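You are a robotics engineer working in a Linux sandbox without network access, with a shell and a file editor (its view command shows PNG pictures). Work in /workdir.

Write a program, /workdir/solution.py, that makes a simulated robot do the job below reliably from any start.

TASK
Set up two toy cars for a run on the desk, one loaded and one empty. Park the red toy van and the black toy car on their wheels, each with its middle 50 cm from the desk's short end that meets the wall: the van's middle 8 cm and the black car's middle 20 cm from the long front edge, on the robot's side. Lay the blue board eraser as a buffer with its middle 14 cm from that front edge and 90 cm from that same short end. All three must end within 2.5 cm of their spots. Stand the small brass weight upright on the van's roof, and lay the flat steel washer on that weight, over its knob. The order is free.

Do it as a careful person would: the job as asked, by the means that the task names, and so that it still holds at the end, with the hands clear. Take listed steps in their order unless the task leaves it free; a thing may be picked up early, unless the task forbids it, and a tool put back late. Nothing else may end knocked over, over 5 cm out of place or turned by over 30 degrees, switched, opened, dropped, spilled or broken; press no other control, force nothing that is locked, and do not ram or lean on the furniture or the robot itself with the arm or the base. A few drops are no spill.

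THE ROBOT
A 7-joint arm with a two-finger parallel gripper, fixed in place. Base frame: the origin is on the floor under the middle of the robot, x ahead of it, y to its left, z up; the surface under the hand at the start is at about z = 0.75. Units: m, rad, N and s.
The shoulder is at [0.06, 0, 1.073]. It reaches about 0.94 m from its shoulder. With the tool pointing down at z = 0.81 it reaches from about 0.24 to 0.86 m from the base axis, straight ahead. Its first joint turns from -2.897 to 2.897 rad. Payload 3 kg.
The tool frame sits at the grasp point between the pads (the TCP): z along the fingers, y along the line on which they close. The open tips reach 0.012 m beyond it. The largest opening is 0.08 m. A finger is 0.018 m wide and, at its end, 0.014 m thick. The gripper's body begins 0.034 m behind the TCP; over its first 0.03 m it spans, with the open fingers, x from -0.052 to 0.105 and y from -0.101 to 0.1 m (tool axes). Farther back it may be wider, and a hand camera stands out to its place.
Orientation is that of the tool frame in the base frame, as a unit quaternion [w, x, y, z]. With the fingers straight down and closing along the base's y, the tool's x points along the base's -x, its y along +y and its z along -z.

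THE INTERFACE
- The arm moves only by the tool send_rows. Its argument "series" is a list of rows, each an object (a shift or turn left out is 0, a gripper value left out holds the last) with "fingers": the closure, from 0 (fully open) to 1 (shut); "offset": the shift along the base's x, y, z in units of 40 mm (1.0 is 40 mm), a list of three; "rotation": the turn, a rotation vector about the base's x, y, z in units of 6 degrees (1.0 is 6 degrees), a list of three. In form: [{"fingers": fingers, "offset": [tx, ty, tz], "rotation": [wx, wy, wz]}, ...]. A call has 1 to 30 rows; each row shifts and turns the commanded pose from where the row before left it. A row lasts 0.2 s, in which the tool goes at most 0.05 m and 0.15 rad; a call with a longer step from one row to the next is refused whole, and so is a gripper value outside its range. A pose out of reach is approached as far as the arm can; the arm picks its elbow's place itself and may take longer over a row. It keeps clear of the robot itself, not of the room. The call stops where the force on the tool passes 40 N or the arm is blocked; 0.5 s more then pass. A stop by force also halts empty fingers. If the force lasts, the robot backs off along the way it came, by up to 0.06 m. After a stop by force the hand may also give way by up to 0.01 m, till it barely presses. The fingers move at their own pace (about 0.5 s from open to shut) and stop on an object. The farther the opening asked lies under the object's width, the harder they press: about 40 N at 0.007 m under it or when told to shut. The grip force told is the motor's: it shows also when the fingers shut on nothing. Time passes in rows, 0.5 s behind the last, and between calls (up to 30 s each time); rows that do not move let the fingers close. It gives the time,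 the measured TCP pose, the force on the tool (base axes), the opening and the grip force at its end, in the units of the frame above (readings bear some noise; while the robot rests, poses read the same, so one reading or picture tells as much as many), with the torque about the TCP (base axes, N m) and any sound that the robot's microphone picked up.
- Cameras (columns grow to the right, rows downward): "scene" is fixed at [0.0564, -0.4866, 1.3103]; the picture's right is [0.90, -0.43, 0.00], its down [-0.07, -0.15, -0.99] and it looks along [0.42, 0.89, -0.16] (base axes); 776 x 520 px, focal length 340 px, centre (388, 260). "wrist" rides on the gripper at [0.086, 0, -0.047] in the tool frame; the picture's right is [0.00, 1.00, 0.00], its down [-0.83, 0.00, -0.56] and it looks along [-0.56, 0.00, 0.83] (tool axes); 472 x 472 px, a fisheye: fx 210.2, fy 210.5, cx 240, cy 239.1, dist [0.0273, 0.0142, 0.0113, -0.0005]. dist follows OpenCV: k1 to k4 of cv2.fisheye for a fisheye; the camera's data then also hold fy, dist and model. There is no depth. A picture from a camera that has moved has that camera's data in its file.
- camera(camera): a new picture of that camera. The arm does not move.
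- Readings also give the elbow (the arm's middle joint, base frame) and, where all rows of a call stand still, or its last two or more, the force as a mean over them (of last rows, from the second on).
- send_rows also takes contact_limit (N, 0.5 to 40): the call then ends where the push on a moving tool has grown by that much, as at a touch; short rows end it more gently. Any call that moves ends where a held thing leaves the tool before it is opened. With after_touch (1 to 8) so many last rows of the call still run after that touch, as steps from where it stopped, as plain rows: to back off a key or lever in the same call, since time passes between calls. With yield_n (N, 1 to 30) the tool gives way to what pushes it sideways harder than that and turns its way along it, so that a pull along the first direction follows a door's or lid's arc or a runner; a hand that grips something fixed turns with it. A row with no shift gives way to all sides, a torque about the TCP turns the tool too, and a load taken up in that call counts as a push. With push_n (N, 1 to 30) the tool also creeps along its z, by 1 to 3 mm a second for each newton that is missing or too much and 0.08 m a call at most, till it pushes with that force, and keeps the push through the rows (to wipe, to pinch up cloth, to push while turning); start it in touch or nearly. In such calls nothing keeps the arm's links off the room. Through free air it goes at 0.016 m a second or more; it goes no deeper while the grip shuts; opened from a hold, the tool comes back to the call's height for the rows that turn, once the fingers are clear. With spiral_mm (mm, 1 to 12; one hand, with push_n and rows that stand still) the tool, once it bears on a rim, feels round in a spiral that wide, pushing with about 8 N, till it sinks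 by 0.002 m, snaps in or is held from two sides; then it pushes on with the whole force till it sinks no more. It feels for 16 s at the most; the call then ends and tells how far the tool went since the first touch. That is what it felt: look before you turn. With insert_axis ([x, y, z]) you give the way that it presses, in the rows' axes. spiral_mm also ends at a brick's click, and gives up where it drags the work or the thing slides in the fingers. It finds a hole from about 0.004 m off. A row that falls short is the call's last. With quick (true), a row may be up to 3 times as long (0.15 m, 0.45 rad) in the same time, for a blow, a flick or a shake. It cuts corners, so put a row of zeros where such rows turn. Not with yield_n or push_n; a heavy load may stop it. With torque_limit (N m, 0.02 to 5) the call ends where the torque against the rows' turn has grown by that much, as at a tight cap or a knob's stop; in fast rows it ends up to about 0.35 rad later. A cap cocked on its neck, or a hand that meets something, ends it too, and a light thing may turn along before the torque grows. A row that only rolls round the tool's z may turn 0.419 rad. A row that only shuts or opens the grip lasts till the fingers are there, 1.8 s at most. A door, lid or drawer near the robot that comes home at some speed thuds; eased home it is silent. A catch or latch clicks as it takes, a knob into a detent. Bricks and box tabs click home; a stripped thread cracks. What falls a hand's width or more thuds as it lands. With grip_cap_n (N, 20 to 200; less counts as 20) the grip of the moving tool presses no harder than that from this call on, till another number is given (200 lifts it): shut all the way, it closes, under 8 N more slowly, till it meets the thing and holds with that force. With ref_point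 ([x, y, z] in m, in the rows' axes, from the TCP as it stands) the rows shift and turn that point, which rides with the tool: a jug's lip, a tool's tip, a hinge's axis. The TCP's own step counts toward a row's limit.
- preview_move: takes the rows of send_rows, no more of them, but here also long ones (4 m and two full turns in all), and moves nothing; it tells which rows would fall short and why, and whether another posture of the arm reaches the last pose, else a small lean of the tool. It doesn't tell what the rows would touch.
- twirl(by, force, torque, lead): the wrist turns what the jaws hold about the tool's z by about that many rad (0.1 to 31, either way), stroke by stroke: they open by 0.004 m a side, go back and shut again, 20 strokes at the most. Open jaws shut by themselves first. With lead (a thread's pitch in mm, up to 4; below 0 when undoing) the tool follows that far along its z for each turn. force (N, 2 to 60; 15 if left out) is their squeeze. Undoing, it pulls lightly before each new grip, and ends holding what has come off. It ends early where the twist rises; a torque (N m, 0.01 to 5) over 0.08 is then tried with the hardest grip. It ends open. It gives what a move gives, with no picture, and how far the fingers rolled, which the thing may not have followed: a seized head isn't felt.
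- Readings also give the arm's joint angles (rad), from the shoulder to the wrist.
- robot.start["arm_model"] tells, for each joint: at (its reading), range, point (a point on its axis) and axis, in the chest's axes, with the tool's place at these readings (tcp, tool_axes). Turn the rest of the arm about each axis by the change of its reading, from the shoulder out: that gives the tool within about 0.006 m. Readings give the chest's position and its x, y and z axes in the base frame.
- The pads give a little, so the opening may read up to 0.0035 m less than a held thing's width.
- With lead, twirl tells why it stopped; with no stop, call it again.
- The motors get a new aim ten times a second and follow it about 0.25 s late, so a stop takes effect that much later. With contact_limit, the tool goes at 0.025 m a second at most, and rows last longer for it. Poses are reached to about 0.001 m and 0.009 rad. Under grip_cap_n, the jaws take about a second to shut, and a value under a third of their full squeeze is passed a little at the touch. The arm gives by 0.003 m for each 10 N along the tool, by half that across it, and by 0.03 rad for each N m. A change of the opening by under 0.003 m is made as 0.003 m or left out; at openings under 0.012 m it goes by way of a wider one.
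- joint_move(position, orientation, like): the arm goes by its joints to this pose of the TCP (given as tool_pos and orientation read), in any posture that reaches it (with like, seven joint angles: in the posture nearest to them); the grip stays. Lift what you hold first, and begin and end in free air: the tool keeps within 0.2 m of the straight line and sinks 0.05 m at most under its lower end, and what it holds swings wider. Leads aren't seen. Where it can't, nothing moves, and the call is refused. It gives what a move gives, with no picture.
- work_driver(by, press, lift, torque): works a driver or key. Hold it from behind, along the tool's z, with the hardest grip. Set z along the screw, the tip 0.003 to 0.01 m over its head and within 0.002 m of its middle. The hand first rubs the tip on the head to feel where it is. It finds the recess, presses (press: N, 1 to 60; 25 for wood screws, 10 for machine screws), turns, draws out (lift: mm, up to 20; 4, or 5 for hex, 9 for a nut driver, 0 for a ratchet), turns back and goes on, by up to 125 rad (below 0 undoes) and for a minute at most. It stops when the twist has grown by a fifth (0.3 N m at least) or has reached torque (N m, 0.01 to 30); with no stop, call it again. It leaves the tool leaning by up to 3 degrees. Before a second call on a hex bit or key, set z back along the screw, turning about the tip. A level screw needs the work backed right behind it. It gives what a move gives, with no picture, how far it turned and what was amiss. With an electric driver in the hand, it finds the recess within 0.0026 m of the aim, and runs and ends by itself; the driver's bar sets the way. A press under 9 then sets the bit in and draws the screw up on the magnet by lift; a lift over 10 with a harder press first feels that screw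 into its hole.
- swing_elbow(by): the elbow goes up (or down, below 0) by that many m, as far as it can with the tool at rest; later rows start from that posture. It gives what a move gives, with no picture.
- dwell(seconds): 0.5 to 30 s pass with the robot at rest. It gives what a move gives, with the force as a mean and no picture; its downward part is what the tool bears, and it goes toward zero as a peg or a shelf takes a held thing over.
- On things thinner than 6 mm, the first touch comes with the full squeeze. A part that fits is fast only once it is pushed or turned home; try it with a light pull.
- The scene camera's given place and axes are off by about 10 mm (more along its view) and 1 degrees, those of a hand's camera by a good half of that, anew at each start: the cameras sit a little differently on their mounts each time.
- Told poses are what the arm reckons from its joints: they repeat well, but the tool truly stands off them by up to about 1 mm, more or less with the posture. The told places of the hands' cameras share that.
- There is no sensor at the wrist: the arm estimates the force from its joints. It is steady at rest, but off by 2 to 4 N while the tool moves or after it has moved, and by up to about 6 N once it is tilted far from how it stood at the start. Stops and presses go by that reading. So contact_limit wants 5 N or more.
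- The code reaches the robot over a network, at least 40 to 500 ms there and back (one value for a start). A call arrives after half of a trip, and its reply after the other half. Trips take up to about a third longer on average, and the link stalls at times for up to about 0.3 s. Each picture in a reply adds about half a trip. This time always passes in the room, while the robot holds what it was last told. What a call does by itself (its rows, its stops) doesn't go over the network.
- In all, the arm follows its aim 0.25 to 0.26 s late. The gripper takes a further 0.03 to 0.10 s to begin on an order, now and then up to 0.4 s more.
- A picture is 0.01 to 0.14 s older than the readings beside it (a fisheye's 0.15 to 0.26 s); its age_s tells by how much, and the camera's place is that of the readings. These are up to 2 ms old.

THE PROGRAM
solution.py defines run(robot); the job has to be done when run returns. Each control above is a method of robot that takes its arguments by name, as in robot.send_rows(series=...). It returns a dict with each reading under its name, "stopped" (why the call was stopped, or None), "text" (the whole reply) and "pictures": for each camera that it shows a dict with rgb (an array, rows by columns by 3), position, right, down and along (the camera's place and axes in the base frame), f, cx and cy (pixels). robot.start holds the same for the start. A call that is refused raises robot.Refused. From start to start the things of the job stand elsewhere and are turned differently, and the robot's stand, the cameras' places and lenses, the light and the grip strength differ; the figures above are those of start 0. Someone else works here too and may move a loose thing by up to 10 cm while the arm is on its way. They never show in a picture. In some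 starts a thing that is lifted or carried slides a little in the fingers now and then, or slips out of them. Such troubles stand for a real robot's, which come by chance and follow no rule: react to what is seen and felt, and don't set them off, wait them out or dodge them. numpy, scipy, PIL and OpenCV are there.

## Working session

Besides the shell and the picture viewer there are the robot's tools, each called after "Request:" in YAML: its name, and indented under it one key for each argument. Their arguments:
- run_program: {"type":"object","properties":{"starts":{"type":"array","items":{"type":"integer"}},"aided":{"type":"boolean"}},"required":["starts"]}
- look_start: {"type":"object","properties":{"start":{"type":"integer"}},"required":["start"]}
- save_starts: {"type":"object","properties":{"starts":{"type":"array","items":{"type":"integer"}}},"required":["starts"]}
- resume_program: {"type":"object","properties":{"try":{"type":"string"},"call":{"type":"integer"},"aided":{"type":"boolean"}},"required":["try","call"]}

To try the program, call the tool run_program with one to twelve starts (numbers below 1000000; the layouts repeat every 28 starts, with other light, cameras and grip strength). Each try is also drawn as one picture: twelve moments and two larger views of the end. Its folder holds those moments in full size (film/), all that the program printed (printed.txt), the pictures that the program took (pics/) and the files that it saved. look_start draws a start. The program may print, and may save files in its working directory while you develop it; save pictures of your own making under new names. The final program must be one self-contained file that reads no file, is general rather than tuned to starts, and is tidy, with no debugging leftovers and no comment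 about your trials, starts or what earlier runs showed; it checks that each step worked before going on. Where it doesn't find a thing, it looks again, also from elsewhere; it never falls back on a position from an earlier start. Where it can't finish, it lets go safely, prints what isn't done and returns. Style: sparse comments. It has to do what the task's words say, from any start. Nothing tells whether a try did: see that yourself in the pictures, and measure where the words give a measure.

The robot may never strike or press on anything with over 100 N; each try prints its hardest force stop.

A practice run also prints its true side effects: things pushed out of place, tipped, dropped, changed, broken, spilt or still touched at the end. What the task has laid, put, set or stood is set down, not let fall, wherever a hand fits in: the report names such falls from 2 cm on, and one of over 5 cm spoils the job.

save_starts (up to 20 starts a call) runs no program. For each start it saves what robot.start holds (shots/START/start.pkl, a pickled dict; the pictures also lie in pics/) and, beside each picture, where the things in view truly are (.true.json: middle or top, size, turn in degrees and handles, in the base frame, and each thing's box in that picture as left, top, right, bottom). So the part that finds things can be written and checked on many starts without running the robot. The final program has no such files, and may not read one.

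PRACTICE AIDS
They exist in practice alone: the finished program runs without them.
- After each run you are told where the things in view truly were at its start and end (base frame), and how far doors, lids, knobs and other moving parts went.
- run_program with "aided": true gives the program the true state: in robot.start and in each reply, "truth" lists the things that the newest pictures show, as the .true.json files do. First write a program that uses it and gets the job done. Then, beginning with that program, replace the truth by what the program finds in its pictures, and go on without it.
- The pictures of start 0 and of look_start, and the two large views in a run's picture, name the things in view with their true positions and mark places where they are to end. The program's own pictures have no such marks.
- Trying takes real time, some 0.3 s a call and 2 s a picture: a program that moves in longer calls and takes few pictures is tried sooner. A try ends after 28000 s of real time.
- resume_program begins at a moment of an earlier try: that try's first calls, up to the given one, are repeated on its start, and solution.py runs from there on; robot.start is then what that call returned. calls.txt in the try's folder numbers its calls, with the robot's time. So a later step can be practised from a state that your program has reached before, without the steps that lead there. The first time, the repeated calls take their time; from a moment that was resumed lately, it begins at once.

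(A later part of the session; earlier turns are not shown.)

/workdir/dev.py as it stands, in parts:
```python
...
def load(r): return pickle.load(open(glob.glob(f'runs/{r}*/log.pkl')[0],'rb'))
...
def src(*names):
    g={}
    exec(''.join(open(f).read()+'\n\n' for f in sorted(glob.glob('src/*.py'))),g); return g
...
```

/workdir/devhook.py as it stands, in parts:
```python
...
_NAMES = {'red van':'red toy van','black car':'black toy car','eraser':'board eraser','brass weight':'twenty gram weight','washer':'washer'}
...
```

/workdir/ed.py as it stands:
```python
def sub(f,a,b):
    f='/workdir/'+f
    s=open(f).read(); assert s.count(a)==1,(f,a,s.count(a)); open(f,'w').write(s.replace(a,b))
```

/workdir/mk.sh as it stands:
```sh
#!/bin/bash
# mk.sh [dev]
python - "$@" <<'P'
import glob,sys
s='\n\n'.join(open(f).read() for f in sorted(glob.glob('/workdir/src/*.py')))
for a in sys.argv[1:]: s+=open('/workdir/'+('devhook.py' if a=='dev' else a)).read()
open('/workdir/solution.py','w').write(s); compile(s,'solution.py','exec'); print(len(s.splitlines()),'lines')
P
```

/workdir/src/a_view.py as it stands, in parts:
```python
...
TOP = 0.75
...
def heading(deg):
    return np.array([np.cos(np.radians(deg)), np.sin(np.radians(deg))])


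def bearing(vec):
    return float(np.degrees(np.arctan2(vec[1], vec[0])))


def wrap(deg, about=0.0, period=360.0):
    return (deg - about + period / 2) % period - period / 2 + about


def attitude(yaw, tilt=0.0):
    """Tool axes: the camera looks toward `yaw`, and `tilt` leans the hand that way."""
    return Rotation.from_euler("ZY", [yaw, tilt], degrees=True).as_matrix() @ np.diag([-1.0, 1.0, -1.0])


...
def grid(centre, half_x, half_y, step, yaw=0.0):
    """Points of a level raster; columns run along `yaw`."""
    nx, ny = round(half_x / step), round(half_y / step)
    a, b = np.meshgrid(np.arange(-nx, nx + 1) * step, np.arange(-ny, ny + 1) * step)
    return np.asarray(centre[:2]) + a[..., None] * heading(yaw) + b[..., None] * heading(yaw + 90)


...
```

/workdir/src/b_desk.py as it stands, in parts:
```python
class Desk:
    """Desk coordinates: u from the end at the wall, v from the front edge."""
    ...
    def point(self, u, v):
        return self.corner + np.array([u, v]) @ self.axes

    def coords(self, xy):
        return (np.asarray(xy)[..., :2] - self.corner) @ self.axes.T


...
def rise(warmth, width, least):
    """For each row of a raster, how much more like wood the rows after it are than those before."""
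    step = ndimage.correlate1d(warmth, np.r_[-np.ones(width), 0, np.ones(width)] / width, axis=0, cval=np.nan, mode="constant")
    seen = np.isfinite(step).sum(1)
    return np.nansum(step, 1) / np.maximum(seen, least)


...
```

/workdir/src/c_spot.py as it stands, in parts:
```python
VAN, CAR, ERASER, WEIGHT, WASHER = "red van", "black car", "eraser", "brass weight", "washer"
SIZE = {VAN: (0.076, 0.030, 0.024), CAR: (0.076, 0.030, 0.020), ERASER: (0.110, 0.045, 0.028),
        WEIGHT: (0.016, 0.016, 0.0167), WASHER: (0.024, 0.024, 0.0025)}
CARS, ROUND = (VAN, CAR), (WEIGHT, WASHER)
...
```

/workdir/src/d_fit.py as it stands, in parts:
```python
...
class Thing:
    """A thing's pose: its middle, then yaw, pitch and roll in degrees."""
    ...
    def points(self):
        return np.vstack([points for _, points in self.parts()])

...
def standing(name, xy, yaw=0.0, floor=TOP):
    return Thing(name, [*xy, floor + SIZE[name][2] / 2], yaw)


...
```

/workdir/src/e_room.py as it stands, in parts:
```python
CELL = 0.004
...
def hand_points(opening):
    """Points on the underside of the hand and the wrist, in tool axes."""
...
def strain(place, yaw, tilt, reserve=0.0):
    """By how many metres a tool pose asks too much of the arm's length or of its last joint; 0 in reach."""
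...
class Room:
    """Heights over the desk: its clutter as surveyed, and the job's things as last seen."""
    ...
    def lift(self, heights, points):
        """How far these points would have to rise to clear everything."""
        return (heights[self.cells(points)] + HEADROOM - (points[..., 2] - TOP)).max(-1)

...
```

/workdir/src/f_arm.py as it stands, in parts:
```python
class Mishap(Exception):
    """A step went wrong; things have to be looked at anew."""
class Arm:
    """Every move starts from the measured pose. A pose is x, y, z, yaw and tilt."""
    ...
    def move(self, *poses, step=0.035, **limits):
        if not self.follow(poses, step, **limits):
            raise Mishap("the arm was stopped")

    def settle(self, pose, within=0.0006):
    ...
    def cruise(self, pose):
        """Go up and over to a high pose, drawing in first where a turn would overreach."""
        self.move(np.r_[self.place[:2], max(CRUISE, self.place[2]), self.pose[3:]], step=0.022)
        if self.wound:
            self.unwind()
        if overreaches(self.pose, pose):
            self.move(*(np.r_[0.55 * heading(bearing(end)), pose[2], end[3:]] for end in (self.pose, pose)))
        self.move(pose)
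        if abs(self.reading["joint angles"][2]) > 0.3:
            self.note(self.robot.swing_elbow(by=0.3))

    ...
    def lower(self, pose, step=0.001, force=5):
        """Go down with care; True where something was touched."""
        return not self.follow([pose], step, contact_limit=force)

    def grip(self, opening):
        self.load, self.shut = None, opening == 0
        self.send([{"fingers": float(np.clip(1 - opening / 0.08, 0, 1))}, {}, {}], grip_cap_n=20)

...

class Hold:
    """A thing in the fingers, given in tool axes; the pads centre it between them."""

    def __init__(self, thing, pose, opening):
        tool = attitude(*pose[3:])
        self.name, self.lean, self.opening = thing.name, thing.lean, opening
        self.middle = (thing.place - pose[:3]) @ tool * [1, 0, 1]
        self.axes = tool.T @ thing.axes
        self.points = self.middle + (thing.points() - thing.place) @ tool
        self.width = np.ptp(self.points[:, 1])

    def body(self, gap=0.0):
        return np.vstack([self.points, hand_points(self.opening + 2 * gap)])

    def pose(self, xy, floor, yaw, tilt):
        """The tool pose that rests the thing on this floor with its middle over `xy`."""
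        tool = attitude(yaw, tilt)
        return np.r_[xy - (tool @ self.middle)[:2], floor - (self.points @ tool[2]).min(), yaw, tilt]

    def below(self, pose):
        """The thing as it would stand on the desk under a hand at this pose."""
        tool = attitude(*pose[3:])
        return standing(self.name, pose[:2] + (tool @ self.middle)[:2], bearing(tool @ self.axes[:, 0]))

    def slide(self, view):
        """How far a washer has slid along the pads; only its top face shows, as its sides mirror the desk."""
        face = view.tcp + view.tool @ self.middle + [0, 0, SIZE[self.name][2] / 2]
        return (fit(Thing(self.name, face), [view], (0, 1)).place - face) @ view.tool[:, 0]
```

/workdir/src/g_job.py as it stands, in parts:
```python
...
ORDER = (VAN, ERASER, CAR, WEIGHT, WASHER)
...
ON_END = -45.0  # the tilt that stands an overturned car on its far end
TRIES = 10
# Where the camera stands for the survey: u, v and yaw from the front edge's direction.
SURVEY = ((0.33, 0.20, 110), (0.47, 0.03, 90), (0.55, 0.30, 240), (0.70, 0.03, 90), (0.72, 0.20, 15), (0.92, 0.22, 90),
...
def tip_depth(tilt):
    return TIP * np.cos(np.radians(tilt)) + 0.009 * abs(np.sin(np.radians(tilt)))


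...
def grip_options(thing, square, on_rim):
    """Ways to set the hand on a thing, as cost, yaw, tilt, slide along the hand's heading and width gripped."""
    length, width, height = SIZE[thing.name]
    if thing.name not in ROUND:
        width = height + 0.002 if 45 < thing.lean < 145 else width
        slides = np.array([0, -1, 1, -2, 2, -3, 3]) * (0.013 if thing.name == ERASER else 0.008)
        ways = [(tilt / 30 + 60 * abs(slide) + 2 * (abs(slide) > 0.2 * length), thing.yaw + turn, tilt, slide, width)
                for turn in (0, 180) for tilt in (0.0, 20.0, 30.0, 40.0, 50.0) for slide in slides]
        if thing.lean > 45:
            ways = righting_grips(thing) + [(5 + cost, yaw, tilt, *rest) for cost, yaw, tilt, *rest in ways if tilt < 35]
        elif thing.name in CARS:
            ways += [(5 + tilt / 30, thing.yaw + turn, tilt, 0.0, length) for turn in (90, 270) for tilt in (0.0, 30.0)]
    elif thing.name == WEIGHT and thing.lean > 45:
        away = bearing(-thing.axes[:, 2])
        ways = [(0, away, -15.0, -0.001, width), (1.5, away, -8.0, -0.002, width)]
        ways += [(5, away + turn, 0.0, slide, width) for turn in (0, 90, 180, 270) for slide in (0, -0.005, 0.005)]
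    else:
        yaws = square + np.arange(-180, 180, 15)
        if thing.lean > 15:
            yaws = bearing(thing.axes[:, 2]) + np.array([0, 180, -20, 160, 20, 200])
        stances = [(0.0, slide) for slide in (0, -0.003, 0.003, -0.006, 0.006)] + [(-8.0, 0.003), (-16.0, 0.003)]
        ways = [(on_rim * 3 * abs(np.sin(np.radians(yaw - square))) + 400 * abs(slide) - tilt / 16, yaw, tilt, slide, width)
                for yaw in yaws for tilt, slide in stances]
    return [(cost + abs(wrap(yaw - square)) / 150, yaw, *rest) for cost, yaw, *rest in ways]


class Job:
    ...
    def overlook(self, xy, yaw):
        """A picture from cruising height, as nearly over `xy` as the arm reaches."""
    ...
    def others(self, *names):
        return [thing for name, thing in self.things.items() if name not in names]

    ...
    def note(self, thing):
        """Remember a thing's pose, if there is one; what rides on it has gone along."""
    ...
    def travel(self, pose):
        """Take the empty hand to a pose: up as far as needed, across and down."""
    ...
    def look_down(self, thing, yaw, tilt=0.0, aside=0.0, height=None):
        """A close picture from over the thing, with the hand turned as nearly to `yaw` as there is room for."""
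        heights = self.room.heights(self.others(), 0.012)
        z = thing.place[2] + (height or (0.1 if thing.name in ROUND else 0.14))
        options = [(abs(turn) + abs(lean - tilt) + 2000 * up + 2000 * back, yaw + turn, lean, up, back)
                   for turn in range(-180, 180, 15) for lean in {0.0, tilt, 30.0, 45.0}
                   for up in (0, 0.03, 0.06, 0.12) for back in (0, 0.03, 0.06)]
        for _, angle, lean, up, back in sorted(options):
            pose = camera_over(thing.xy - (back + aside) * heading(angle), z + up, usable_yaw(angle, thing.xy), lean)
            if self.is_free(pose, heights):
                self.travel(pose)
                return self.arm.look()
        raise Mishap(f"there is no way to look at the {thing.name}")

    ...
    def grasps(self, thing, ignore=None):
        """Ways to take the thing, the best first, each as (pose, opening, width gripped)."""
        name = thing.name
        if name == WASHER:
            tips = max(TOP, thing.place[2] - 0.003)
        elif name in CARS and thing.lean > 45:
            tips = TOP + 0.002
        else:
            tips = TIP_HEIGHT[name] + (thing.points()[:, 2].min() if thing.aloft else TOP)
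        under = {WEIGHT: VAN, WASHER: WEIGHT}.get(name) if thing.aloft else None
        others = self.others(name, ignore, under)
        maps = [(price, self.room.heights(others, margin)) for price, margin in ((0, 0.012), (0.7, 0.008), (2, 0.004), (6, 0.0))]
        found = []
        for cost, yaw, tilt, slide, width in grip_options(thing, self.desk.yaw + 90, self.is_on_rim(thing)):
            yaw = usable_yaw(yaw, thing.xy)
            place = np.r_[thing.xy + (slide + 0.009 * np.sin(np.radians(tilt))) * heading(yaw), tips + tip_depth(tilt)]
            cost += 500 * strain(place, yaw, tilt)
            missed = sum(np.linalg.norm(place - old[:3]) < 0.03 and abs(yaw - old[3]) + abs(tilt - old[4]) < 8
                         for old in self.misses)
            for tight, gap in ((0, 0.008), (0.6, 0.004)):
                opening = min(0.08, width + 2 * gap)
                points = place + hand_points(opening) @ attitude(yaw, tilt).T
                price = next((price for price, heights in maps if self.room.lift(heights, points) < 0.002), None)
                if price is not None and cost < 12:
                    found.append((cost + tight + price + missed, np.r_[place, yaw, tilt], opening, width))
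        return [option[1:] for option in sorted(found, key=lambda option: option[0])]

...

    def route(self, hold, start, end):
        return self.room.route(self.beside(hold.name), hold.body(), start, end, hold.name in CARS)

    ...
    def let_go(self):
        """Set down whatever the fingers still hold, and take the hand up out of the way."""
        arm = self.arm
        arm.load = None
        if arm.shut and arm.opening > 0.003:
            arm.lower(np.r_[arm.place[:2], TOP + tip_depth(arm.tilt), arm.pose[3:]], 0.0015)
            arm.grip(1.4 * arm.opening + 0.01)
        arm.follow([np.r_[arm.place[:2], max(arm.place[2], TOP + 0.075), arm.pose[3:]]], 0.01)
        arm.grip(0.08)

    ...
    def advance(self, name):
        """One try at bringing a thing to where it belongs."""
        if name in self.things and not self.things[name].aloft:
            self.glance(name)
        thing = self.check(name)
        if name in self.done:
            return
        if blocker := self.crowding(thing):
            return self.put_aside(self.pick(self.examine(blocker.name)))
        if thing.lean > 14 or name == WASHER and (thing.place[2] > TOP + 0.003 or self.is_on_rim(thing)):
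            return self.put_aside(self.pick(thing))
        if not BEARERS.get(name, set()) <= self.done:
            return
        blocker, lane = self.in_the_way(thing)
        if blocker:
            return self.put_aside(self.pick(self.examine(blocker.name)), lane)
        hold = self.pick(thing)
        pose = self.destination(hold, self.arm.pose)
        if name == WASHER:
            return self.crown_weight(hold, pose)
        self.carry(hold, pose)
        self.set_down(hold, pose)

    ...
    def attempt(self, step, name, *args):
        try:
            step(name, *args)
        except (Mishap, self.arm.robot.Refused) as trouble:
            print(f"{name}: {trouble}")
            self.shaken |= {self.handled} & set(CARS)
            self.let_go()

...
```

View /workdir/tmp/w.png

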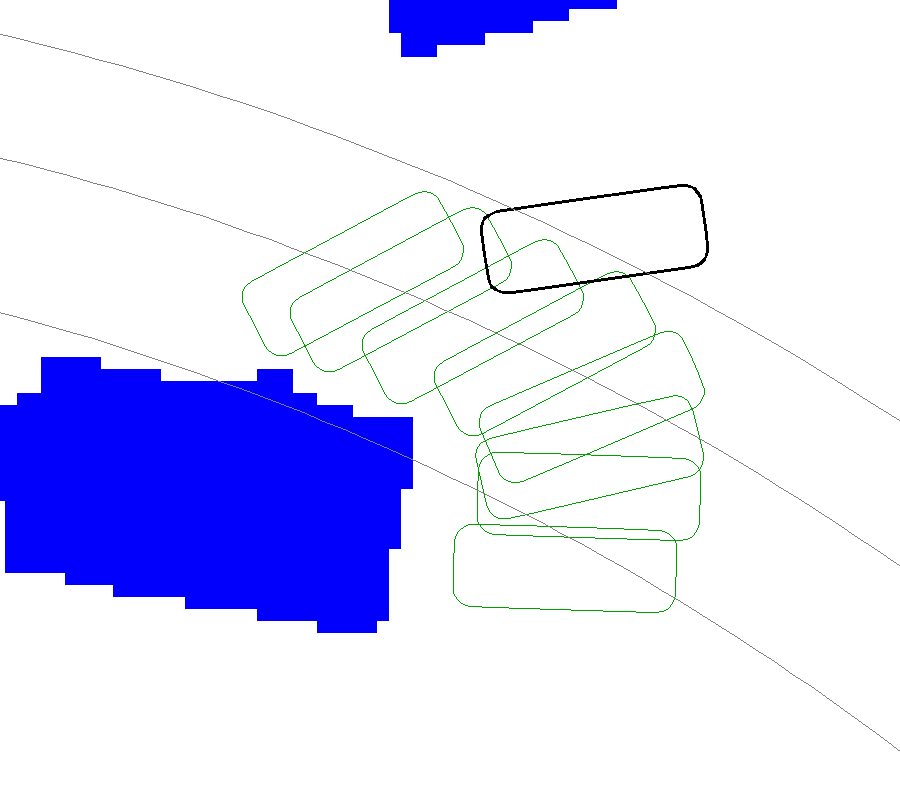

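```bash
cd /workdir && grep -h -A2 "stop#.*left the tool" runs/03[5-9]*/out.txt runs/04[0-7]*/out.txt | cut -c1-230 | head -70; echo; grep -h "touch#.*let_go" runs/0[34]*/out.txt | wc -l;  grep -h "slipped from the fingers')" runs/0[34]*/out.txt | grep -c " carry "
```

```text
      stop#171 stopped in row 18: the held thing left the tool; the commanded pose is now the measured on [0.6633, 0.299, 0.7848] [1.2, -1.5, -2.5] 0.0114
  #168-171 carry black car RAISED Mishap('it slipped from the fingers')
black car: it slipped from the fingers
--
      stop#203 stopped in row 7: the held thing left the tool; the commanded pose is now the measured one [0.5944, 0.3378, 0.7826] [0.3, -0.6, 1.7] 0.0119
  #201-203 carry black car RAISED Mishap('it slipped from the fingers')
black car: it slipped from the fingers
--
      stop#300 stopped in row 23: the held thing left the tool; the commanded pose is now the measured on [0.5778, 0.3228, 0.7747] [0.9, 0.2, -0.5] 0.0072
  #297-300 carry washer RAISED Mishap('it slipped from the fingers')
washer: it slipped from the fingers
--
      stop#104 stopped in row 7: the held thing left the tool; the commanded pose is now the measured one [0.794, 0.3363, 0.7864] [-0.4, 1.0, 0.0] 0.0517
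  #102-104 carry black car RAISED Mishap('it slipped from the fingers')
  #102-104 put_aside black car RAISED Mishap('it slipped from the fingers')
--
      stop#392 stopped in row 6: the held thing left the tool; the commanded pose is now the measured one [0.3482, 0.5001, 0.7819] [1.2, 0.7, -0.7] 0.0122
  #387-392 carry black car RAISED Mishap('it slipped from the fingers')
black car: it slipped from the fingers
--
      stop#470 stopped in row 30: the held thing left the tool; the commanded pose is now the measured on [0.3288, 0.4202, 0.7793] [-0.5, 0.0, 0.0] 0.0
  #468-470 carry brass weight RAISED Mishap('it slipped from the fingers')
brass weight: it slipped from the fingers

15
8
```

```bash
cd /workdir && cat > exp_10.py <<'E'


def run(robot):
    print({k: v for k, v in robot.start.items() if k not in ('pictures', 'arm_model', 'truth')})
    for k in range(2):
        r = robot.send_rows(series=[{}]); print(r['time_s'], r['tool_pos'], r['gripper_width'], r['finger_force'], r['wrist_force'])
        c = robot.camera(camera='wrist')
        print([(t['centre'], t['yaw'], t['tilt']) for t in c.get('truth', []) if t['name'] == 'black toy car'])
E
./mk.sh exp_10.py
```

```text
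1398 lines
```

Request:
resume_program:
  try: "049_start70029"
  call: 116
  aided: true

```text
start 70029: the program ran to its end; ended at 237 s after 4 calls; force stops 0; side effects: none; picture: runs/052_start70029/film.png
truly, at the start (base frame, m): red toy van middle [0.559, 0.163, 0.764], turned 45.0 degrees; oak desk middle [0.787, 0.384, 0.375], turned 45.0 degrees; black toy car middle [0.827, 0.353, 0.762], turned -17.0 degrees; board eraser middle [0.39, 0.348, 0.764], turned 45.0 degrees; twenty gram weight middle [0.585, 0.378, 0.758], turned -83.0 degrees; washer middle [0.58, 0.106, 0.751], turned -51.0 degrees; microphone mute key middle [0.575, 0.511, 0.925], slid to -0.0 (shut 0.0, open 0.002); microphone head middle [0.575, 0.511, 0.87], turned to -0.0 degrees (shut 0.0, open 35.0); kit leaflet middle [0.478, 0.633, 0.751], its own corners [[0.489, 0.543, 0.75], [0.567, 0.614, 0.751], [0.468, 0.724, 0.75], [0.39, 0.653, 0.75]], 100% lying open; desk microphone middle [0.575, 0.511, 0.8], turned 45.0 degrees
truly, at the end (base frame, m): red toy van middle [0.284, 0.468, 0.764], turned -46.0 degrees; oak desk middle [0.787, 0.384, 0.375], turned 45.0 degrees; black toy car middle [0.892, 0.3, 0.762], turned -35.0 degrees; board eraser middle [0.609, 0.224, 0.764], turned 45.0 degrees; twenty gram weight middle [0.585, 0.378, 0.758], turned -83.0 degrees; washer middle [0.58, 0.106, 0.751], turned -51.0 degrees; black car front left wheel middle [0.917, 0.295, 0.756], turned to 863.9 degrees (shut 0.0, open 360.0); portable drive middle [0.742, 0.335, 0.761], turned 124.0 degrees; clear wrapper middle [0.943, 0.399, 0.75], its own corners [[0.965, 0.352, 0.75], [0.995, 0.404, 0.75], [0.921, 0.446, 0.75], [0.891, 0.394, 0.75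]], 100% lying open; white string middle [1.037, 0.265, 0.751]; blue toy car middle [0.685, 0.42, 0.762], turned -56.0 degrees; clay tub middle [1.056, 0.136, 0.783], turned 45.0 degrees; thread bobbin middle [0.835, 0.552, 0.759], turned 45.0 degrees; stopwatch middle [1.133, 0.425, 0.758], turned -45.0 degrees; soft measuring tape middle [0.847, -0.062, 0.757], its own corners [[0.821, -0.083, 0.751], [1.049, -0.266, 0.75], [1.062, -0.257, 0.75], [0.82, -0.083, 0.767]], 57% lying open; desk microphone middle [0.575, 0.511, 0.8], turned 45.0 degrees
truly, parts that move: microphone mute key slides from 0 (shut) to 2 (open) mm: -0 at the start, -0 to -0 on the way, -0 at the end; microphone head turns from 0 (shut) to 35 (open) degrees: -0 at the start, -0 to -0 on the way, -0 at the end; top left desk drawer slides from 0 (shut) to 400 (open) mm: 0 at the start, 0 to 0 on the way, 0 at the end; monitor screen turns from 0 (shut) to 15 (open) degrees: -0 at the start, -0 to -0 on the way, -0 at the end; top right desk drawer slides from 0 (shut) to 400 (open) mm: 0 at the start, 0 to 0 on the way, 0 at the end; middle right desk drawer slides from 0 (shut) to 400 (open) mm: 0 at the start, 0 to 0 on the way, 0 at the end; black car front left wheel turns from 0 (shut) to 360 (open) degrees: 863.9 at the start, 863.9 to 863.9 on the way, 863.9 at the end
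{'stopped': 'stopped in row 11: the held thing left the tool; the commanded pose is now the measured one', 'text': "time_s: 235.1\ntool_pos: [0.8679, 0.2913, 0.7869]\norientation: [0.006, 0.965, -0.021, 0.26]\nwrist_force: [1.5, 1.4, 1.0]\nft_torque: [-0.08, 0.21, -0.24]\ngripper_width: 0.0112\nfinger_force: 0.0\njoint angles: [0.332, 1.276, 0.047, 0.908, -0.485, 0.51, -2.393]\nelbow: [0.367, 0.11, 1.0859]\njoints allow a turn about the tool's z of: [4.887, -1.396]\nchest position: [-0.0, 0.0001, 1.073]\nchest axes: [[1.0, 0.0, 0.0], [0.0, 1.0, 0.0], [0.0, 0.0, 1.0]]\nstopped in row 11: the held thing left the tool; the commanded pose is now the measured one", 'time_s': 235.1, 'tool_pos': [0.8679, 0.2913, 0.7869], 'orientation': [0.006, 0.965, -0.021, 0.26], 'wrist_force': [1.5, 1.4, 1.0], 'ft_torque': [-0.08, 0.21, -0.24], 'gripper_width': 0.0112, 'finger_force': 0.0, 'joint angles': [0.332, 1.276, 0.047, 0.908, -0.485, 0.51, -2.393], 'elbow': [0.367, 0.11, 1.0859], "joints allow a turn about the tool's z of": [4.887, -1.396], 'chest position': [-0.0, 0.0001, 1.073], 'chest axes': [[1.0, 0.0, 0.0], [0.0, 1.0, 0.0], [0.0, 0.0, 1.0]], 'stopped in row 11': 'the held thing left the tool; the commanded pose is now the measured one'}
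235.9 [0.8679, 0.2914, 0.7869] 0.0 6.5 [2.5, 1.1, 0.4]
[([0.892, 0.3, 0.762], -35.0, 0)]
236.9 [0.8679, 0.2914, 0.7867] 0.0 5.6 [2.6, 1.2, 0.3]
[([0.892, 0.3, 0.762], -35.0, 0)]
```

```bash
cd /workdir && python - <<'E'
from ed import sub
sub('src/g_job.py','''        arm.load = None
        if arm.shut and arm.opening > 0.003:
''','''        arm.load = None
        if arm.shut:
            arm.grip(0)
        if arm.shut and arm.opening > 0.003:
''')
sub('src/g_job.py','''for up in (0, 0.03, 0.06, 0.12) for back in (0, 0.03, 0.06)]''','''for up in (0, 0.03, 0.06, 0.12) for back in (0, 0.03, 0.06, 0.11)]''')
sub('src/g_job.py','''            cost += 500 * strain(place, yaw, tilt)
''','''            stretch = strain(place, yaw, tilt)
            cost += 500 * stretch
''')
sub('src/g_job.py','''                if price is not None and cost < 12:
''','''                if price is not None and cost < 12 and stretch < STRETCH:
''')
sub('src/g_job.py','''TRIES = 10
''','''STRETCH = 0.008  # the arm's reserve beyond its easy reach
TRIES = 10
''')
sub('src/g_job.py','''    def route(self, hold, start, end):
''','''    def roll_closer(self, car):
        """A car that is too far out to be gripped is rolled in, with the fingertips on its roof."""
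        arm, room, name = self.arm, self.room, car.name
        way = heading(wrap(car.yaw, bearing(car.xy) + 180, 180))
        poses = [np.r_[car.xy + ahead * way, TOP + SIZE[name][2] + tip_depth(45), bearing(car.xy) + 180, 45]
                 for ahead in (0.0, 0.01, 0.02)]
        pose = next((pose for pose in poses if strain(pose[:3], *pose[3:]) < STRETCH / 2), poses[-1])
        body = np.vstack([car.points(), pose[:3] + hand_points(0) @ attitude(*pose[3:]).T])
        heights = room.heights(self.others(name), 0.0)
        run = 0.0
        while run < 0.08 and room.lift(heights, body + np.r_[(run + 0.02) * way, 0]) < 0.002:
            run += 0.01
        if not run or strain(pose[:3], *pose[3:]) > STRETCH:
            raise Mishap(f"the {name} is out of reach")
        self.travel(pose + [0, 0, 0.012, 0, 0])
        self.handled = name
        arm.grip(0)
        if not arm.lower(pose - [0, 0, 0.01, 0, 0], 0.0007):
            raise Mishap(f"the fingers missed the {name}")
        arm.rise(-0.001)
        arm.move(arm.pose + np.r_[run * way, 0, 0, 0], step=0.003)
        self.note(standing(name, car.xy + run * way, car.yaw))
        self.let_go()

    def route(self, hold, start, end):
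''')
sub('src/g_job.py','''        if thing.lean > 14 or name == WASHER and (thing''','''        if name in CARS and thing.lean < 14 and not self.grasps(thing):
            return self.roll_closer(thing)
        if thing.lean > 14 or name == WASHER and (thing''')
E
cat > exp_10.py <<'E'


import pickle as _pk
def _job(robot, name):
    r = robot.send_rows(series=[{}]); robot.start = r
    job = Job(robot); robot.job = job
    D = _pk.load(open('/workdir/runs/%s/dev.pkl' % name, 'rb'))
    job.arm.mount[:] = D['mount']; job.arm.shifts = [D['shift']] * 12
    job.desk = Desk(*D['desk'])
    room = job.room = Room.__new__(Room); room.desk = job.desk
    room.points = grid(job.desk.point(0.76, 0.28), 0.76, 0.44, CELL, job.desk.yaw)
    room.origin = job.desk.coords(room.points[0, 0]); room.u, room.v = np.moveaxis(job.desk.coords(room.points), -1, 0); room.fixed = D['fixed']
    for u in (0.5, 0.9): job.overlook(job.desk.point(u, 0.14), job.desk.yaw + 90)
    for n in ORDER:
        T = _spy.T[_NAMES[n]]; job.things[n] = Thing(n, T['centre'], T['yaw'] * (n not in ROUND))
    return job
_mv = Arm.send
def _send(self, rows, **kw):
    import traceback
    try: return _mv(self, rows, **kw)
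    finally:
        if 'roll_closer' in [x.name for x in traceback.extract_stack()]: print('      roll', np.round(self.pose, 4).tolist(), self.reading['wrist_force'], self.reading['joint angles'][3])
Arm.send = _send
def run(robot):
    job = _job(robot, '051_start70029')
    job.shaken.add(CAR)
    for k in range(4):
        job.attempt(job.advance, CAR)
        if job.handled:
            job.attempt(job.check, CAR); job.handled = None
        T = _spy.T[_NAMES[CAR]]; print('  ##', T['centre'], T['yaw'], T['tilt'], np.linalg.norm(T['centre'][:2]))
        if CAR in job.done: break
    print('done', job.done)
E
awk 'length>130' src/*.py; ./mk.sh exp_10.py dev
```

```text
1540 lines
```

Request:
resume_program:
  try: "049_start70029"
  call: 136
  aided: true

```text
start 70029: the program ran to its end; ended at 518 s after 100 calls; force stops 0; side effects: none; picture: runs/053_start70029/film.png
truly, at the start (base frame, m): red toy van middle [0.559, 0.163, 0.764], turned 45.0 degrees; oak desk middle [0.787, 0.384, 0.375], turned 45.0 degrees; black toy car middle [0.827, 0.353, 0.762], turned -17.0 degrees; board eraser middle [0.39, 0.348, 0.764], turned 45.0 degrees; twenty gram weight middle [0.585, 0.378, 0.758], turned -83.0 degrees; washer middle [0.58, 0.106, 0.751], turned -51.0 degrees; microphone mute key middle [0.575, 0.511, 0.925], slid to -0.0 (shut 0.0, open 0.002); microphone head middle [0.575, 0.511, 0.87], turned to -0.0 degrees (shut 0.0, open 35.0); kit leaflet middle [0.478, 0.633, 0.751], its own corners [[0.489, 0.543, 0.75], [0.567, 0.614, 0.751], [0.468, 0.724, 0.75], [0.39, 0.653, 0.75]], 100% lying open; desk microphone middle [0.575, 0.511, 0.8], turned 45.0 degrees
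truly, at the end (base frame, m): red toy van middle [0.284, 0.468, 0.764], turned -46.0 degrees; oak desk middle [0.787, 0.384, 0.375], turned 45.0 degrees; black toy car middle [0.788, 0.381, 0.762], turned -38.0 degrees; board eraser middle [0.609, 0.224, 0.764], turned 45.0 degrees; twenty gram weight middle [0.585, 0.378, 0.758], turned -83.0 degrees; washer middle [0.58, 0.106, 0.751], turned -51.0 degrees; blue toy car middle [0.685, 0.42, 0.762], turned -56.0 degrees; blue car front left wheel middle [0.706, 0.406, 0.756], turned to 2.1 degrees (shut 0.0, open 360.0); blue car rear left wheel middle [0.68, 0.444, 0.756], turned to 2.1 degrees (shut 0.0, open 360.0); portable drive middle [0.742, 0.335, 0.761], turned 124.0 degrees; white bottle cap middle [0.69, 0.548, 0.76], turned 45.0 degrees; black car front left wheel middle [0.813, 0.374, 0.756], turned to -485.9 degrees (shut 0.0, open 360.0); black car front right wheel middle [0.801, 0.358, 0.756], turned to -373.9 degrees (shut 0.0, open 360.0); microphone head middle [0.575, 0.511, 0.87], turned to -0.0 degrees (shut 0.0, open 35.0); thread bobbin middle [0.835, 0.552, 0.759], turned 45.0 degrees; microphone mute key middle [0.575, 0.511, 0.925], slid to -0.0 (shut 0.0, open 0.002)
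truly, parts that move: microphone mute key slides from 0 (shut) to 2 (open) mm: -0 at the start, -0 to -0 on the way, -0 at the end; microphone head turns from 0 (shut) to 35 (open) degrees: -0 at the start, -0 to -0 on the way, -0 at the end; monitor screen turns from 0 (shut) to 15 (open) degrees: -0 at the start, -0 to -0 on the way, -0 at the end; red van front left wheel turns from 0 (shut) to 360 (open) degrees: 30.8 at the start, 30.8 to 30.8 on the way, 30.8 at the end; monitor power key slides from 0 (shut) to 2 (open) mm: -0 at the start, -0 to -0 on the way, -0 at the end; stopwatch reset key slides from 0 (shut) to 2 (open) mm: -0 at the start, -0 to -0 on the way, -0 at the end; stopwatch start-stop key slides from 0 (shut) to 2 (open) mm: -0 at the start, -0 to -0 on the way, -0 at the end; black car rear right wheel turns from 0 (shut) to 360 (open) degrees: 161.6 at the start, 161.6 to 161.6 on the way, 161.6 at the end
black car: the fingers missed the black car / black car: the black car is out of reach / done set() t518 calls 100 pics 17 cpu 11
```

```bash
cd /workdir && cut -c1-200 runs/053_start70029/out.txt | head -60
```

```text
  #14-22 t309 p6 sight black car -> black car(0.8904 0.3038 0.7600 y-38 l0 s0.73)[err [-1.6 -0.2 -2. ] y-1 tl0] |  w0.0799 
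      roll [0.8027, 0.2916, 0.9751, 7.796, 0.2364] [0.0, -1.3, 3.5] 0.536
      roll [0.5179, 0.182, 0.9746, 137.1269, 30.4062] [1.9, -2.1, -0.4] 2.463
      WOUND#25 send_rows [0.5195, 0.1788, 0.9751] [0.466, -0.026, -0.152, 2.372, -2.834, -0.014, -0.321] []
      roll [0.5195, 0.1788, 0.9751, 198.7483, 44.789] [2.2, -2.6, 0.7] 2.372
      roll [0.8904, 0.3042, 0.9755, 198.7159, 45.0396] [0.3, 0.4, 0.0] 1.061
      REACH#28 [0.8889, 0.3024, 0.8858] [2.857, -1.721, -1.581, 1.028, -2.117, 0.789, -2.527]
      roll [0.8889, 0.3024, 0.8858, 198.5782, 45.1774] [2.5, -0.7, 0.6] 1.028
      roll [0.8887, 0.3028, 0.8858, 198.7332, 45.083] [2.7, -0.7, 0.3] 1.028
      roll [0.8868, 0.302, 0.8662, 198.7332, 45.083] [0.7, -0.7, 1.6] 1.016
      roll [0.8835, 0.2999, 0.8464, 198.7332, 45.083] [0.3, 0.1, 2.0] 1.009
      roll [0.8801, 0.2977, 0.8277, 198.6247, 45.4468] [0.7, -1.7, 0.9] 1.005
      roll [0.8759, 0.2944, 0.8099, 198.7727, 45.4568] [0.7, -0.6, 1.9] 1.004
      roll [0.8714, 0.2921, 0.7922, 198.7727, 45.4568] [0.3, -0.8, 2.9] 0.997
      roll [0.8698, 0.2911, 0.7867, 198.7727, 45.4568] [0.0, -1.3, 2.1] 0.995
black car: the fingers missed the black car
      WOUND#40 send_rows [0.473, 0.1581, 1.035] [1.845, -1.131, -1.216, 2.379, -1.023, 1.477, -2.339] ['examine']
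  #44-52 t412 p9 sight black car -> black car(0.8905 0.3036 0.7600 y-37 l0 s0.71)[err [-1.5 -0.4 -2. ] y-0 tl0] |  w0.0796 
  ## [0.892, 0.304, 0.762] -37.0 0 0.9423799658311928
  #59-59 t426 p11 sight black car -> black car(0.8904 0.3038 0.7600 y-37 l0 s0.72)[err [-1.6 -0.2 -2. ] y-0 tl0] |  w0.0796 
      roll [0.8907, 0.3031, 0.8169, 198.9522, 45.2165] [1.3, -1.8, 1.4] 0.881
      roll [0.8892, 0.3039, 0.7965, 198.9522, 45.2165] [1.0, -1.2, 3.1] 0.826
      roll [0.8899, 0.3038, 0.7968, 198.9522, 45.2165] [1.2, -1.6, 2.4] 0.82
      touch#63 [] z34.2 [0.2, -0.5, 4.7]
      roll [0.8903, 0.3036, 0.7842, 199.0753, 44.7637] [0.2, -0.5, 4.7] 0.768
      roll [0.8904, 0.3038, 0.7842, 198.9167, 45.0082] [2.0, 0.4, 5.9] 0.764
      roll [0.8251, 0.3526, 0.7841, 198.8416, 44.7191] [2.2, -2.1, 4.6] 1.117
      roll [0.8252, 0.3526, 0.7841, 198.8416, 44.7191] [2.3, -2.1, 4.6] 1.117
      roll [0.8259, 0.3527, 0.8241, 198.9031, 44.6947] [-0.1, -1.4, 0.1] 1.201
      roll [0.8259, 0.3528, 0.8241, 198.9031, 44.6947] [-0.1, -1.4, 0.1] 1.201
  #71-71 t456 p12 sight black car -> black car(0.8255 0.3529 0.7600 y-38 l0 s0.72)[err [-0.5 -0.1 -2. ] y0 tl0] |  w0.0797 
  ## [0.826, 0.353, 0.762] -38.0 0 0.8982677774472375
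  #79-79 t472 p14 sight black car -> black car(0.8253 0.3528 0.7600 y-38 l0 s0.72)[err [-0.7 -0.2 -2. ] y0 tl0] |  w0.0797 
      roll [0.8248, 0.3521, 0.8533, 203.3625, 44.9729] [-0.8, -0.8, 1.2] 1.264
      roll [0.8255, 0.3529, 0.797, 203.4287, 44.9631] [0.4, -0.8, 1.5] 1.15
      roll [0.8259, 0.3532, 0.797, 202.8366, 45.0495] [1.6, -3.7, 0.5] 1.147
      touch#83 [] z34.2 [-0.3, -1.9, 3.7]
      roll [0.8264, 0.3532, 0.7842, 203.4145, 45.0471] [-0.3, -1.9, 3.7] 1.114
      roll [0.8263, 0.3532, 0.7841, 203.436, 45.0901] [-0.1, -1.7, 5.7] 1.114
      roll [0.7864, 0.3832, 0.7841, 203.436, 45.0901] [0.9, -2.4, 3.7] 1.236
      roll [0.7864, 0.3832, 0.7842, 203.436, 45.0901] [0.8, -2.3, 3.5] 1.236
      roll [0.7869, 0.3835, 0.8245, 203.523, 45.0569] [1.4, -1.7, -1.0] 1.316
      roll [0.7869, 0.3834, 0.8244, 203.4193, 45.0667] [1.5, -1.6, -1.0] 1.314
  #91-91 t501 p15 sight black car -> black car(0.7880 0.3808 0.7600 y-38 l0 s0.60)[err [-0.  -0.2 -2. ] y-0 tl0] |  w0.0799 
  ## [0.788, 0.381, 0.762] -38.0 0 0.8752742427376691
  #98-98 t514 p17 sight black car -> black car(0.7877 0.3806 0.7600 y-39 l0 s0.61)[err [-0.3 -0.4 -2. ] y-1 tl0] |  w0.0799 
black car: the black car is out of reach
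  ## [0.788, 0.381, 0.762] -38.0 0 0.8752742427376691
done set()
```

```bash
cd /workdir && cat > tmp/r4.py <<'E'
import sys; sys.path.insert(0,'.')
from dev import *
S=src()
strain,heading,tip_depth=S['strain'],S['heading'],S['tip_depth']
def mkjob(name='051_start70029'):
    D=pickle.load(open('runs/%s/dev.pkl'%name,'rb'))
    job=S['Job'].__new__(S['Job']); job.things={}; job.done=set(); job.misses=[]
    job.desk=S['Desk'](*D['desk']); room=job.room=S['Room'].__new__(S['Room']); room.desk=job.desk
    room.points=S['grid'](job.desk.point(0.76,0.28),0.76,0.44,0.004,job.desk.yaw)
    room.origin=job.desk.coords(room.points[0,0]); room.u,room.v=np.moveaxis(job.desk.coords(room.points),-1,0); room.fixed=D['fixed']
    return job
if __name__=='__main__':
  job=mkjob()
  maps=[job.room.heights([],m) for m in (0.012,0.008,0.004,0)]
  for run in np.arange(0.02,0.11,0.02):
    car=S['standing'](S['CAR'],np.array([0.892,0.304])+run*heading(143),-37)
    print('run',run,'r',np.linalg.norm(car.xy).round(3),len(job.grasps(car)))
    for cost,yaw,tilt,slide,width in S['grip_options'](car,job.desk.yaw+90,False):
        yaw=S['usable_yaw'](yaw,car.xy)
        place=np.r_[car.xy+(slide+0.009*np.sin(np.radians(tilt)))*heading(yaw),0.753+tip_depth(tilt)]
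        s=strain(place,yaw,tilt)
        pts=place+S['hand_points'](0.038)@S['attitude'](yaw,tilt).T
        if s<0.012: print('   ',round(cost,2),round(yaw),tilt,round(slide,3),width,round(float(s),4),np.round([job.room.lift(m,pts) for m in maps],4).tolist())
E
python tmp/r4.py
```

```text
run 0.02 r 0.931 0
run 0.04 r 0.921 0
    5.43 143 40.0 0.024 0.03 0.0104 [0.0086, 0.0086, 0.0086, 0.0086]
    5.28 143 50.0 0.016 0.03 0.0099 [0.0179, 0.0179, 0.0179, 0.0179]
    5.76 143 50.0 0.024 0.03 0.0068 [0.0179, 0.0179, 0.0179, 0.0179]
run 0.06 r 0.91 0
    5.09 143 30.0 0.024 0.03 0.0091 [0.028, 0.0056, 0.0056, 0.0056]
    1.99 143 40.0 0.0 0.03 0.012 [0.0086, 0.0086, 0.0086, 0.0075]
    2.47 143 40.0 0.008 0.03 0.0088 [0.0086, 0.0086, 0.0086, 0.0086]
    4.95 143 40.0 0.016 0.03 0.0056 [0.0086, 0.0086, 0.0086, 0.0086]
    5.43 143 40.0 0.024 0.03 0.0025 [0.028, 0.0086, 0.0086, 0.0086]
    2.32 143 50.0 0.0 0.03 0.0083 [0.0179, 0.0179, 0.0179, 0.0179]
    2.8 143 50.0 -0.008 0.03 0.0115 [0.0179, 0.0179, 0.0179, 0.0179]
    2.8 143 50.0 0.008 0.03 0.0053 [0.0179, 0.0179, 0.0179, 0.0179]
    5.28 143 50.0 0.016 0.03 0.0023 [0.0179, 0.0179, 0.0179, 0.0179]
    5.76 143 50.0 0.024 0.03 0.0 [0.028, 0.0179, 0.0179, 0.0179]
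run 0.08 r 0.9 0
    4.76 143 20.0 0.024 0.03 0.0106 [0.028, 0.028, 0.028, 0.0033]
    1.65 143 30.0 0.0 0.03 0.0107 [0.028, 0.0056, 0.0056, 0.0056]
    2.13 143 30.0 0.008 0.03 0.0074 [0.028, 0.0056, 0.0056, 0.0056]
    4.61 143 30.0 0.016 0.03 0.0043 [0.028, 0.028, 0.0056, 0.0056]
    5.09 143 30.0 0.024 0.03 0.0011 [0.028, 0.028, 0.028, 0.0056]
    1.99 143 40.0 0.0 0.03 0.004 [0.028, 0.0086, 0.0086, 0.0086]
    2.47 143 40.0 -0.008 0.03 0.0072 [0.0086, 0.0086, 0.0086, 0.0086]
    2.47 143 40.0 0.008 0.03 0.001 [0.028, 0.0086, 0.0086, 0.0086]
    4.95 143 40.0 -0.016 0.03 0.0104 [0.0086, 0.0086, 0.0086, 0.0086]
    4.95 143 40.0 0.016 0.03 0.0 [0.028, 0.028, 0.0086, 0.0086]
    5.43 143 40.0 0.024 0.03 0.0 [0.028, 0.028, 0.028, 0.0086]
    2.32 143 50.0 0.0 0.03 0.0008 [0.028, 0.0179, 0.0179, 0.0179]
    2.8 143 50.0 -0.008 0.03 0.0038 [0.0179, 0.0179, 0.0179, 0.0179]
    2.8 143 50.0 0.008 0.03 0.0 [0.0296, 0.0179, 0.0179, 0.0179]
    5.28 143 50.0 -0.016 0.03 0.0068 [0.0179, 0.0179, 0.0179, 0.0179]
    5.28 143 50.0 0.016 0.03 0.0 [0.0296, 0.0296, 0.0179, 0.0179]
    5.76 143 50.0 -0.024 0.03 0.0099 [0.0179, 0.0179, 0.0179, 0.0179]
    5.76 143 50.0 0.024 0.03 0.0 [0.0296, 0.0296, 0.0296, 0.0296]
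run 0.1 r 0.89 0
    1.8 143 20.0 0.008 0.03 0.0089 [0.028, 0.028, 0.028, 0.0033]
    4.28 143 20.0 0.016 0.03 0.0057 [0.028, 0.028, 0.028, 0.0033]
    4.76 143 20.0 0.024 0.03 0.0025 [0.028, 0.028, 0.028, 0.028]
    1.65 143 30.0 0.0 0.03 0.0027 [0.028, 0.028, 0.0056, 0.0056]
    2.13 143 30.0 -0.008 0.03 0.0058 [0.028, 0.028, 0.0056, 0.0056]
    2.13 143 30.0 0.008 0.03 0.0 [0.028, 0.028, 0.028, 0.0056]
    4.61 143 30.0 -0.016 0.03 0.0091 [0.028, 0.0056, 0.0056, 0.0056]
    4.61 143 30.0 0.016 0.03 0.0 [0.028, 0.028, 0.028, 0.0056]
    5.09 143 30.0 0.024 0.03 0.0 [0.028, 0.028, 0.028, 0.028]
    1.99 143 40.0 0.0 0.03 0.0 [0.028, 0.028, 0.0086, 0.0086]
    2.47 143 40.0 -0.008 0.03 0.0 [0.028, 0.028, 0.0086, 0.0086]
    2.47 143 40.0 0.008 0.03 0.0 [0.028, 0.028, 0.028, 0.0086]
    4.95 143 40.0 -0.016 0.03 0.0025 [0.028, 0.0086, 0.0086, 0.0086]
    4.95 143 40.0 0.016 0.03 0.0 [0.028, 0.028, 0.028, 0.0086]
    5.43 143 40.0 -0.024 0.03 0.0056 [0.0086, 0.0086, 0.0086, 0.0086]
    5.43 143 40.0 0.024 0.03 0.0 [0.028, 0.028, 0.028, 0.028]
    2.32 143 50.0 0.0 0.03 0.0 [0.0296, 0.0296, 0.0296, 0.0179]
    2.8 143 50.0 -0.008 0.03 0.0 [0.0296, 0.0296, 0.0179, 0.0179]
    2.8 143 50.0 0.008 0.03 0.0 [0.0296, 0.0296, 0.0296, 0.0296]
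    5.28 143 50.0 -0.016 0.03 0.0 [0.028, 0.0179, 0.0179, 0.0179]
    5.28 143 50.0 0.016 0.03 0.0 [0.0296, 0.0296, 0.028, 0.0225]
    5.76 143 50.0 -0.024 0.03 0.0023 [0.0179, 0.0179, 0.0179, 0.0179]
    5.76 143 50.0 0.024 0.03 0.0 [0.0296, 0.028, 0.028, 0.028]
```

```bash
cd /workdir && python - <<'E'
from ed import sub
sub('src/g_job.py','''            ways += [(5 + tilt / 30, thing.yaw + turn, tilt, 0.0, length) for turn in (90, 270) for tilt in (0.0, 30.0)]
''','''            ways += [(5 + tilt / 30, thing.yaw + turn, tilt, 0.0, length) for turn in (90, 270) for tilt in (0.0, 30.0)]
            # Far out, a car may have to be taken askew; only by its middle, or it rolls away.
            ways += [(5 + abs(turn) / 30, thing.yaw + end + turn, 30.0, 0.0, width)
                     for end in (0, 180) for turn in (-35, -20, 20, 35)]
''')
sub('src/g_job.py','''                opening = min(0.08, width + 2 * gap)
''','''                opening = min(0.08, width + 2 * gap + 0.06 * abs(np.sin(np.radians(skew(thing, yaw)))))
''')
sub('src/f_arm.py','''class Hold:
    """A thing in the fingers, given in tool axes; the pads centre it between them."""

    def __init__(self, thing, pose, opening):
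        tool = attitude(*pose[3:])
''','''def skew(thing, yaw):
    """The angle by which a car on its wheels swivels as the fingers close on it."""
    return wrap(yaw - thing.yaw, period=90) * (thing.name in CARS and thing.lean < 14)


class Hold:
    """A thing in the fingers, given in tool axes; the pads centre and square it between them."""

    def __init__(self, thing, pose, opening):
        tool = attitude(*pose[3:])
        thing = Thing(thing.name, thing.place, thing.yaw + skew(thing, pose[3]), thing.pitch, thing.roll)
''')
sub('src/f_arm.py','''            self.move(*(np.r_[0.55 * heading(bearing(end)), pose[2], end[3:]] for end in (self.pose, pose)))
''','''            self.move(*(np.r_[0.55 * heading(bearing(end)), pose[2], end[3], min(end[4], 30)] for end in (self.pose, pose)))
''')
s=open('src/g_job.py').read()
a=s.index('    def roll_closer'); b=s.index('    def route(self, hold')
s=s[:a]+'''    def roll_closer(self, car):
        """A car that is too far out to be gripped is rolled in, with the fingertips on its roof."""
        arm, name = self.arm, car.name
        way = heading(wrap(car.yaw, bearing(car.xy) + 180, 180))
        poses = [np.r_[car.xy + ahead * way, TOP + SIZE[name][2] + tip_depth(45), bearing(car.xy) + 180, 45]
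                 for ahead in (0.0, 0.01, 0.02)]
        pose = min(poses, key=lambda pose: max(strain(pose[:3], *pose[3:]), STRETCH / 2))
        body = np.vstack([car.points(), pose[:3] + hand_points(0) @ attitude(*pose[3:]).T])
        heights = self.room.heights(self.others(name), 0.004)
        runs = []
        for run in np.arange(0.01, 0.1, 0.01):
            if self.room.lift(heights, body + np.r_[run * way, 0]) > 0.002:
                break
            grasps = self.grasps(standing(name, car.xy + run * way, car.yaw))
            runs += [(strain(grasp[:3], *grasp[3:]), run) for grasp, *_ in grasps[:1]]
        if not runs or strain(pose[:3], *pose[3:]) > STRETCH:
            raise Mishap(f"there is no way to take the {name}")
        shift = min(runs)[1] * way
        self.travel(pose + [0, 0, 0.012, 0, 0])
        self.handled = name
        arm.grip(0)
        arm.settle(pose + [0, 0, 0.006, 0, 0], 0.002)
        if not arm.lower(pose - [0, 0, 0.01, 0, 0], 0.0007):
            raise Mishap(f"the fingers missed the {name}")
        arm.rise(-0.001)
        arm.move(arm.pose + np.r_[shift, 0, 0, 0], step=0.003)
        self.note(standing(name, car.xy + shift, car.yaw))
        self.let_go()

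'''+s[b:]
open('src/g_job.py','w').write(s)
E
awk 'length>130' src/*.py; cat > tmp/r5.py <<'E'
import sys; sys.path.insert(0,'.'); sys.path.insert(0,'tmp')
from r4 import *
job=mkjob()
print(strain(np.array([0.8904,0.3038,0.7842]),198.9,45))
for run in np.arange(0.0,0.11,0.01):
    car=S['standing'](S['CAR'],np.array([0.892,0.304])+run*heading(143),-37)
    g=job.grasps(car)
    print('run',run.round(2),'r',np.linalg.norm(car.xy).round(3),[(p[3:].round().tolist(),round(o,3),round(float(strain(p[:3],*p[3:])),4)) for p,o,w in g[:3]])
E
python tmp/r5.py; ./mk.sh exp_10.py dev
```

```text
0.0
run 0.0 r 0.942 []
run 0.01 r 0.937 []
run 0.02 r 0.931 [([178.0, 30.0], 0.08, 0.0049), ([178.0, 30.0], np.float64(0.072), 0.0049)]
run 0.03 r 0.926 [([178.0, 30.0], 0.08, 0.0), ([178.0, 30.0], np.float64(0.072), 0.0)]
run 0.04 r 0.921 [([178.0, 30.0], 0.08, 0.0), ([178.0, 30.0], np.float64(0.072), 0.0), ([163.0, 30.0], np.float64(0.067), 0.0053)]
run 0.05 r 0.915 [([163.0, 30.0], np.float64(0.067), 0.0006), ([178.0, 30.0], 0.08, 0.0), ([163.0, 30.0], np.float64(0.059), 0.0006)]
run 0.06 r 0.91 [([178.0, 30.0], 0.08, 0.0), ([163.0, 30.0], np.float64(0.067), 0.0), ([178.0, 30.0], np.float64(0.072), 0.0)]
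run 0.07 r 0.905 [([178.0, 30.0], 0.08, 0.0), ([178.0, 30.0], np.float64(0.072), 0.0), ([163.0, 30.0], np.float64(0.067), 0.0)]
run 0.08 r 0.9 [([178.0, 30.0], 0.08, 0.0), ([178.0, 30.0], np.float64(0.072), 0.0)]
run 0.09 r 0.895 [([178.0, 30.0], 0.08, 0.0)]
run 0.1 r 0.89 []
1554 lines
```

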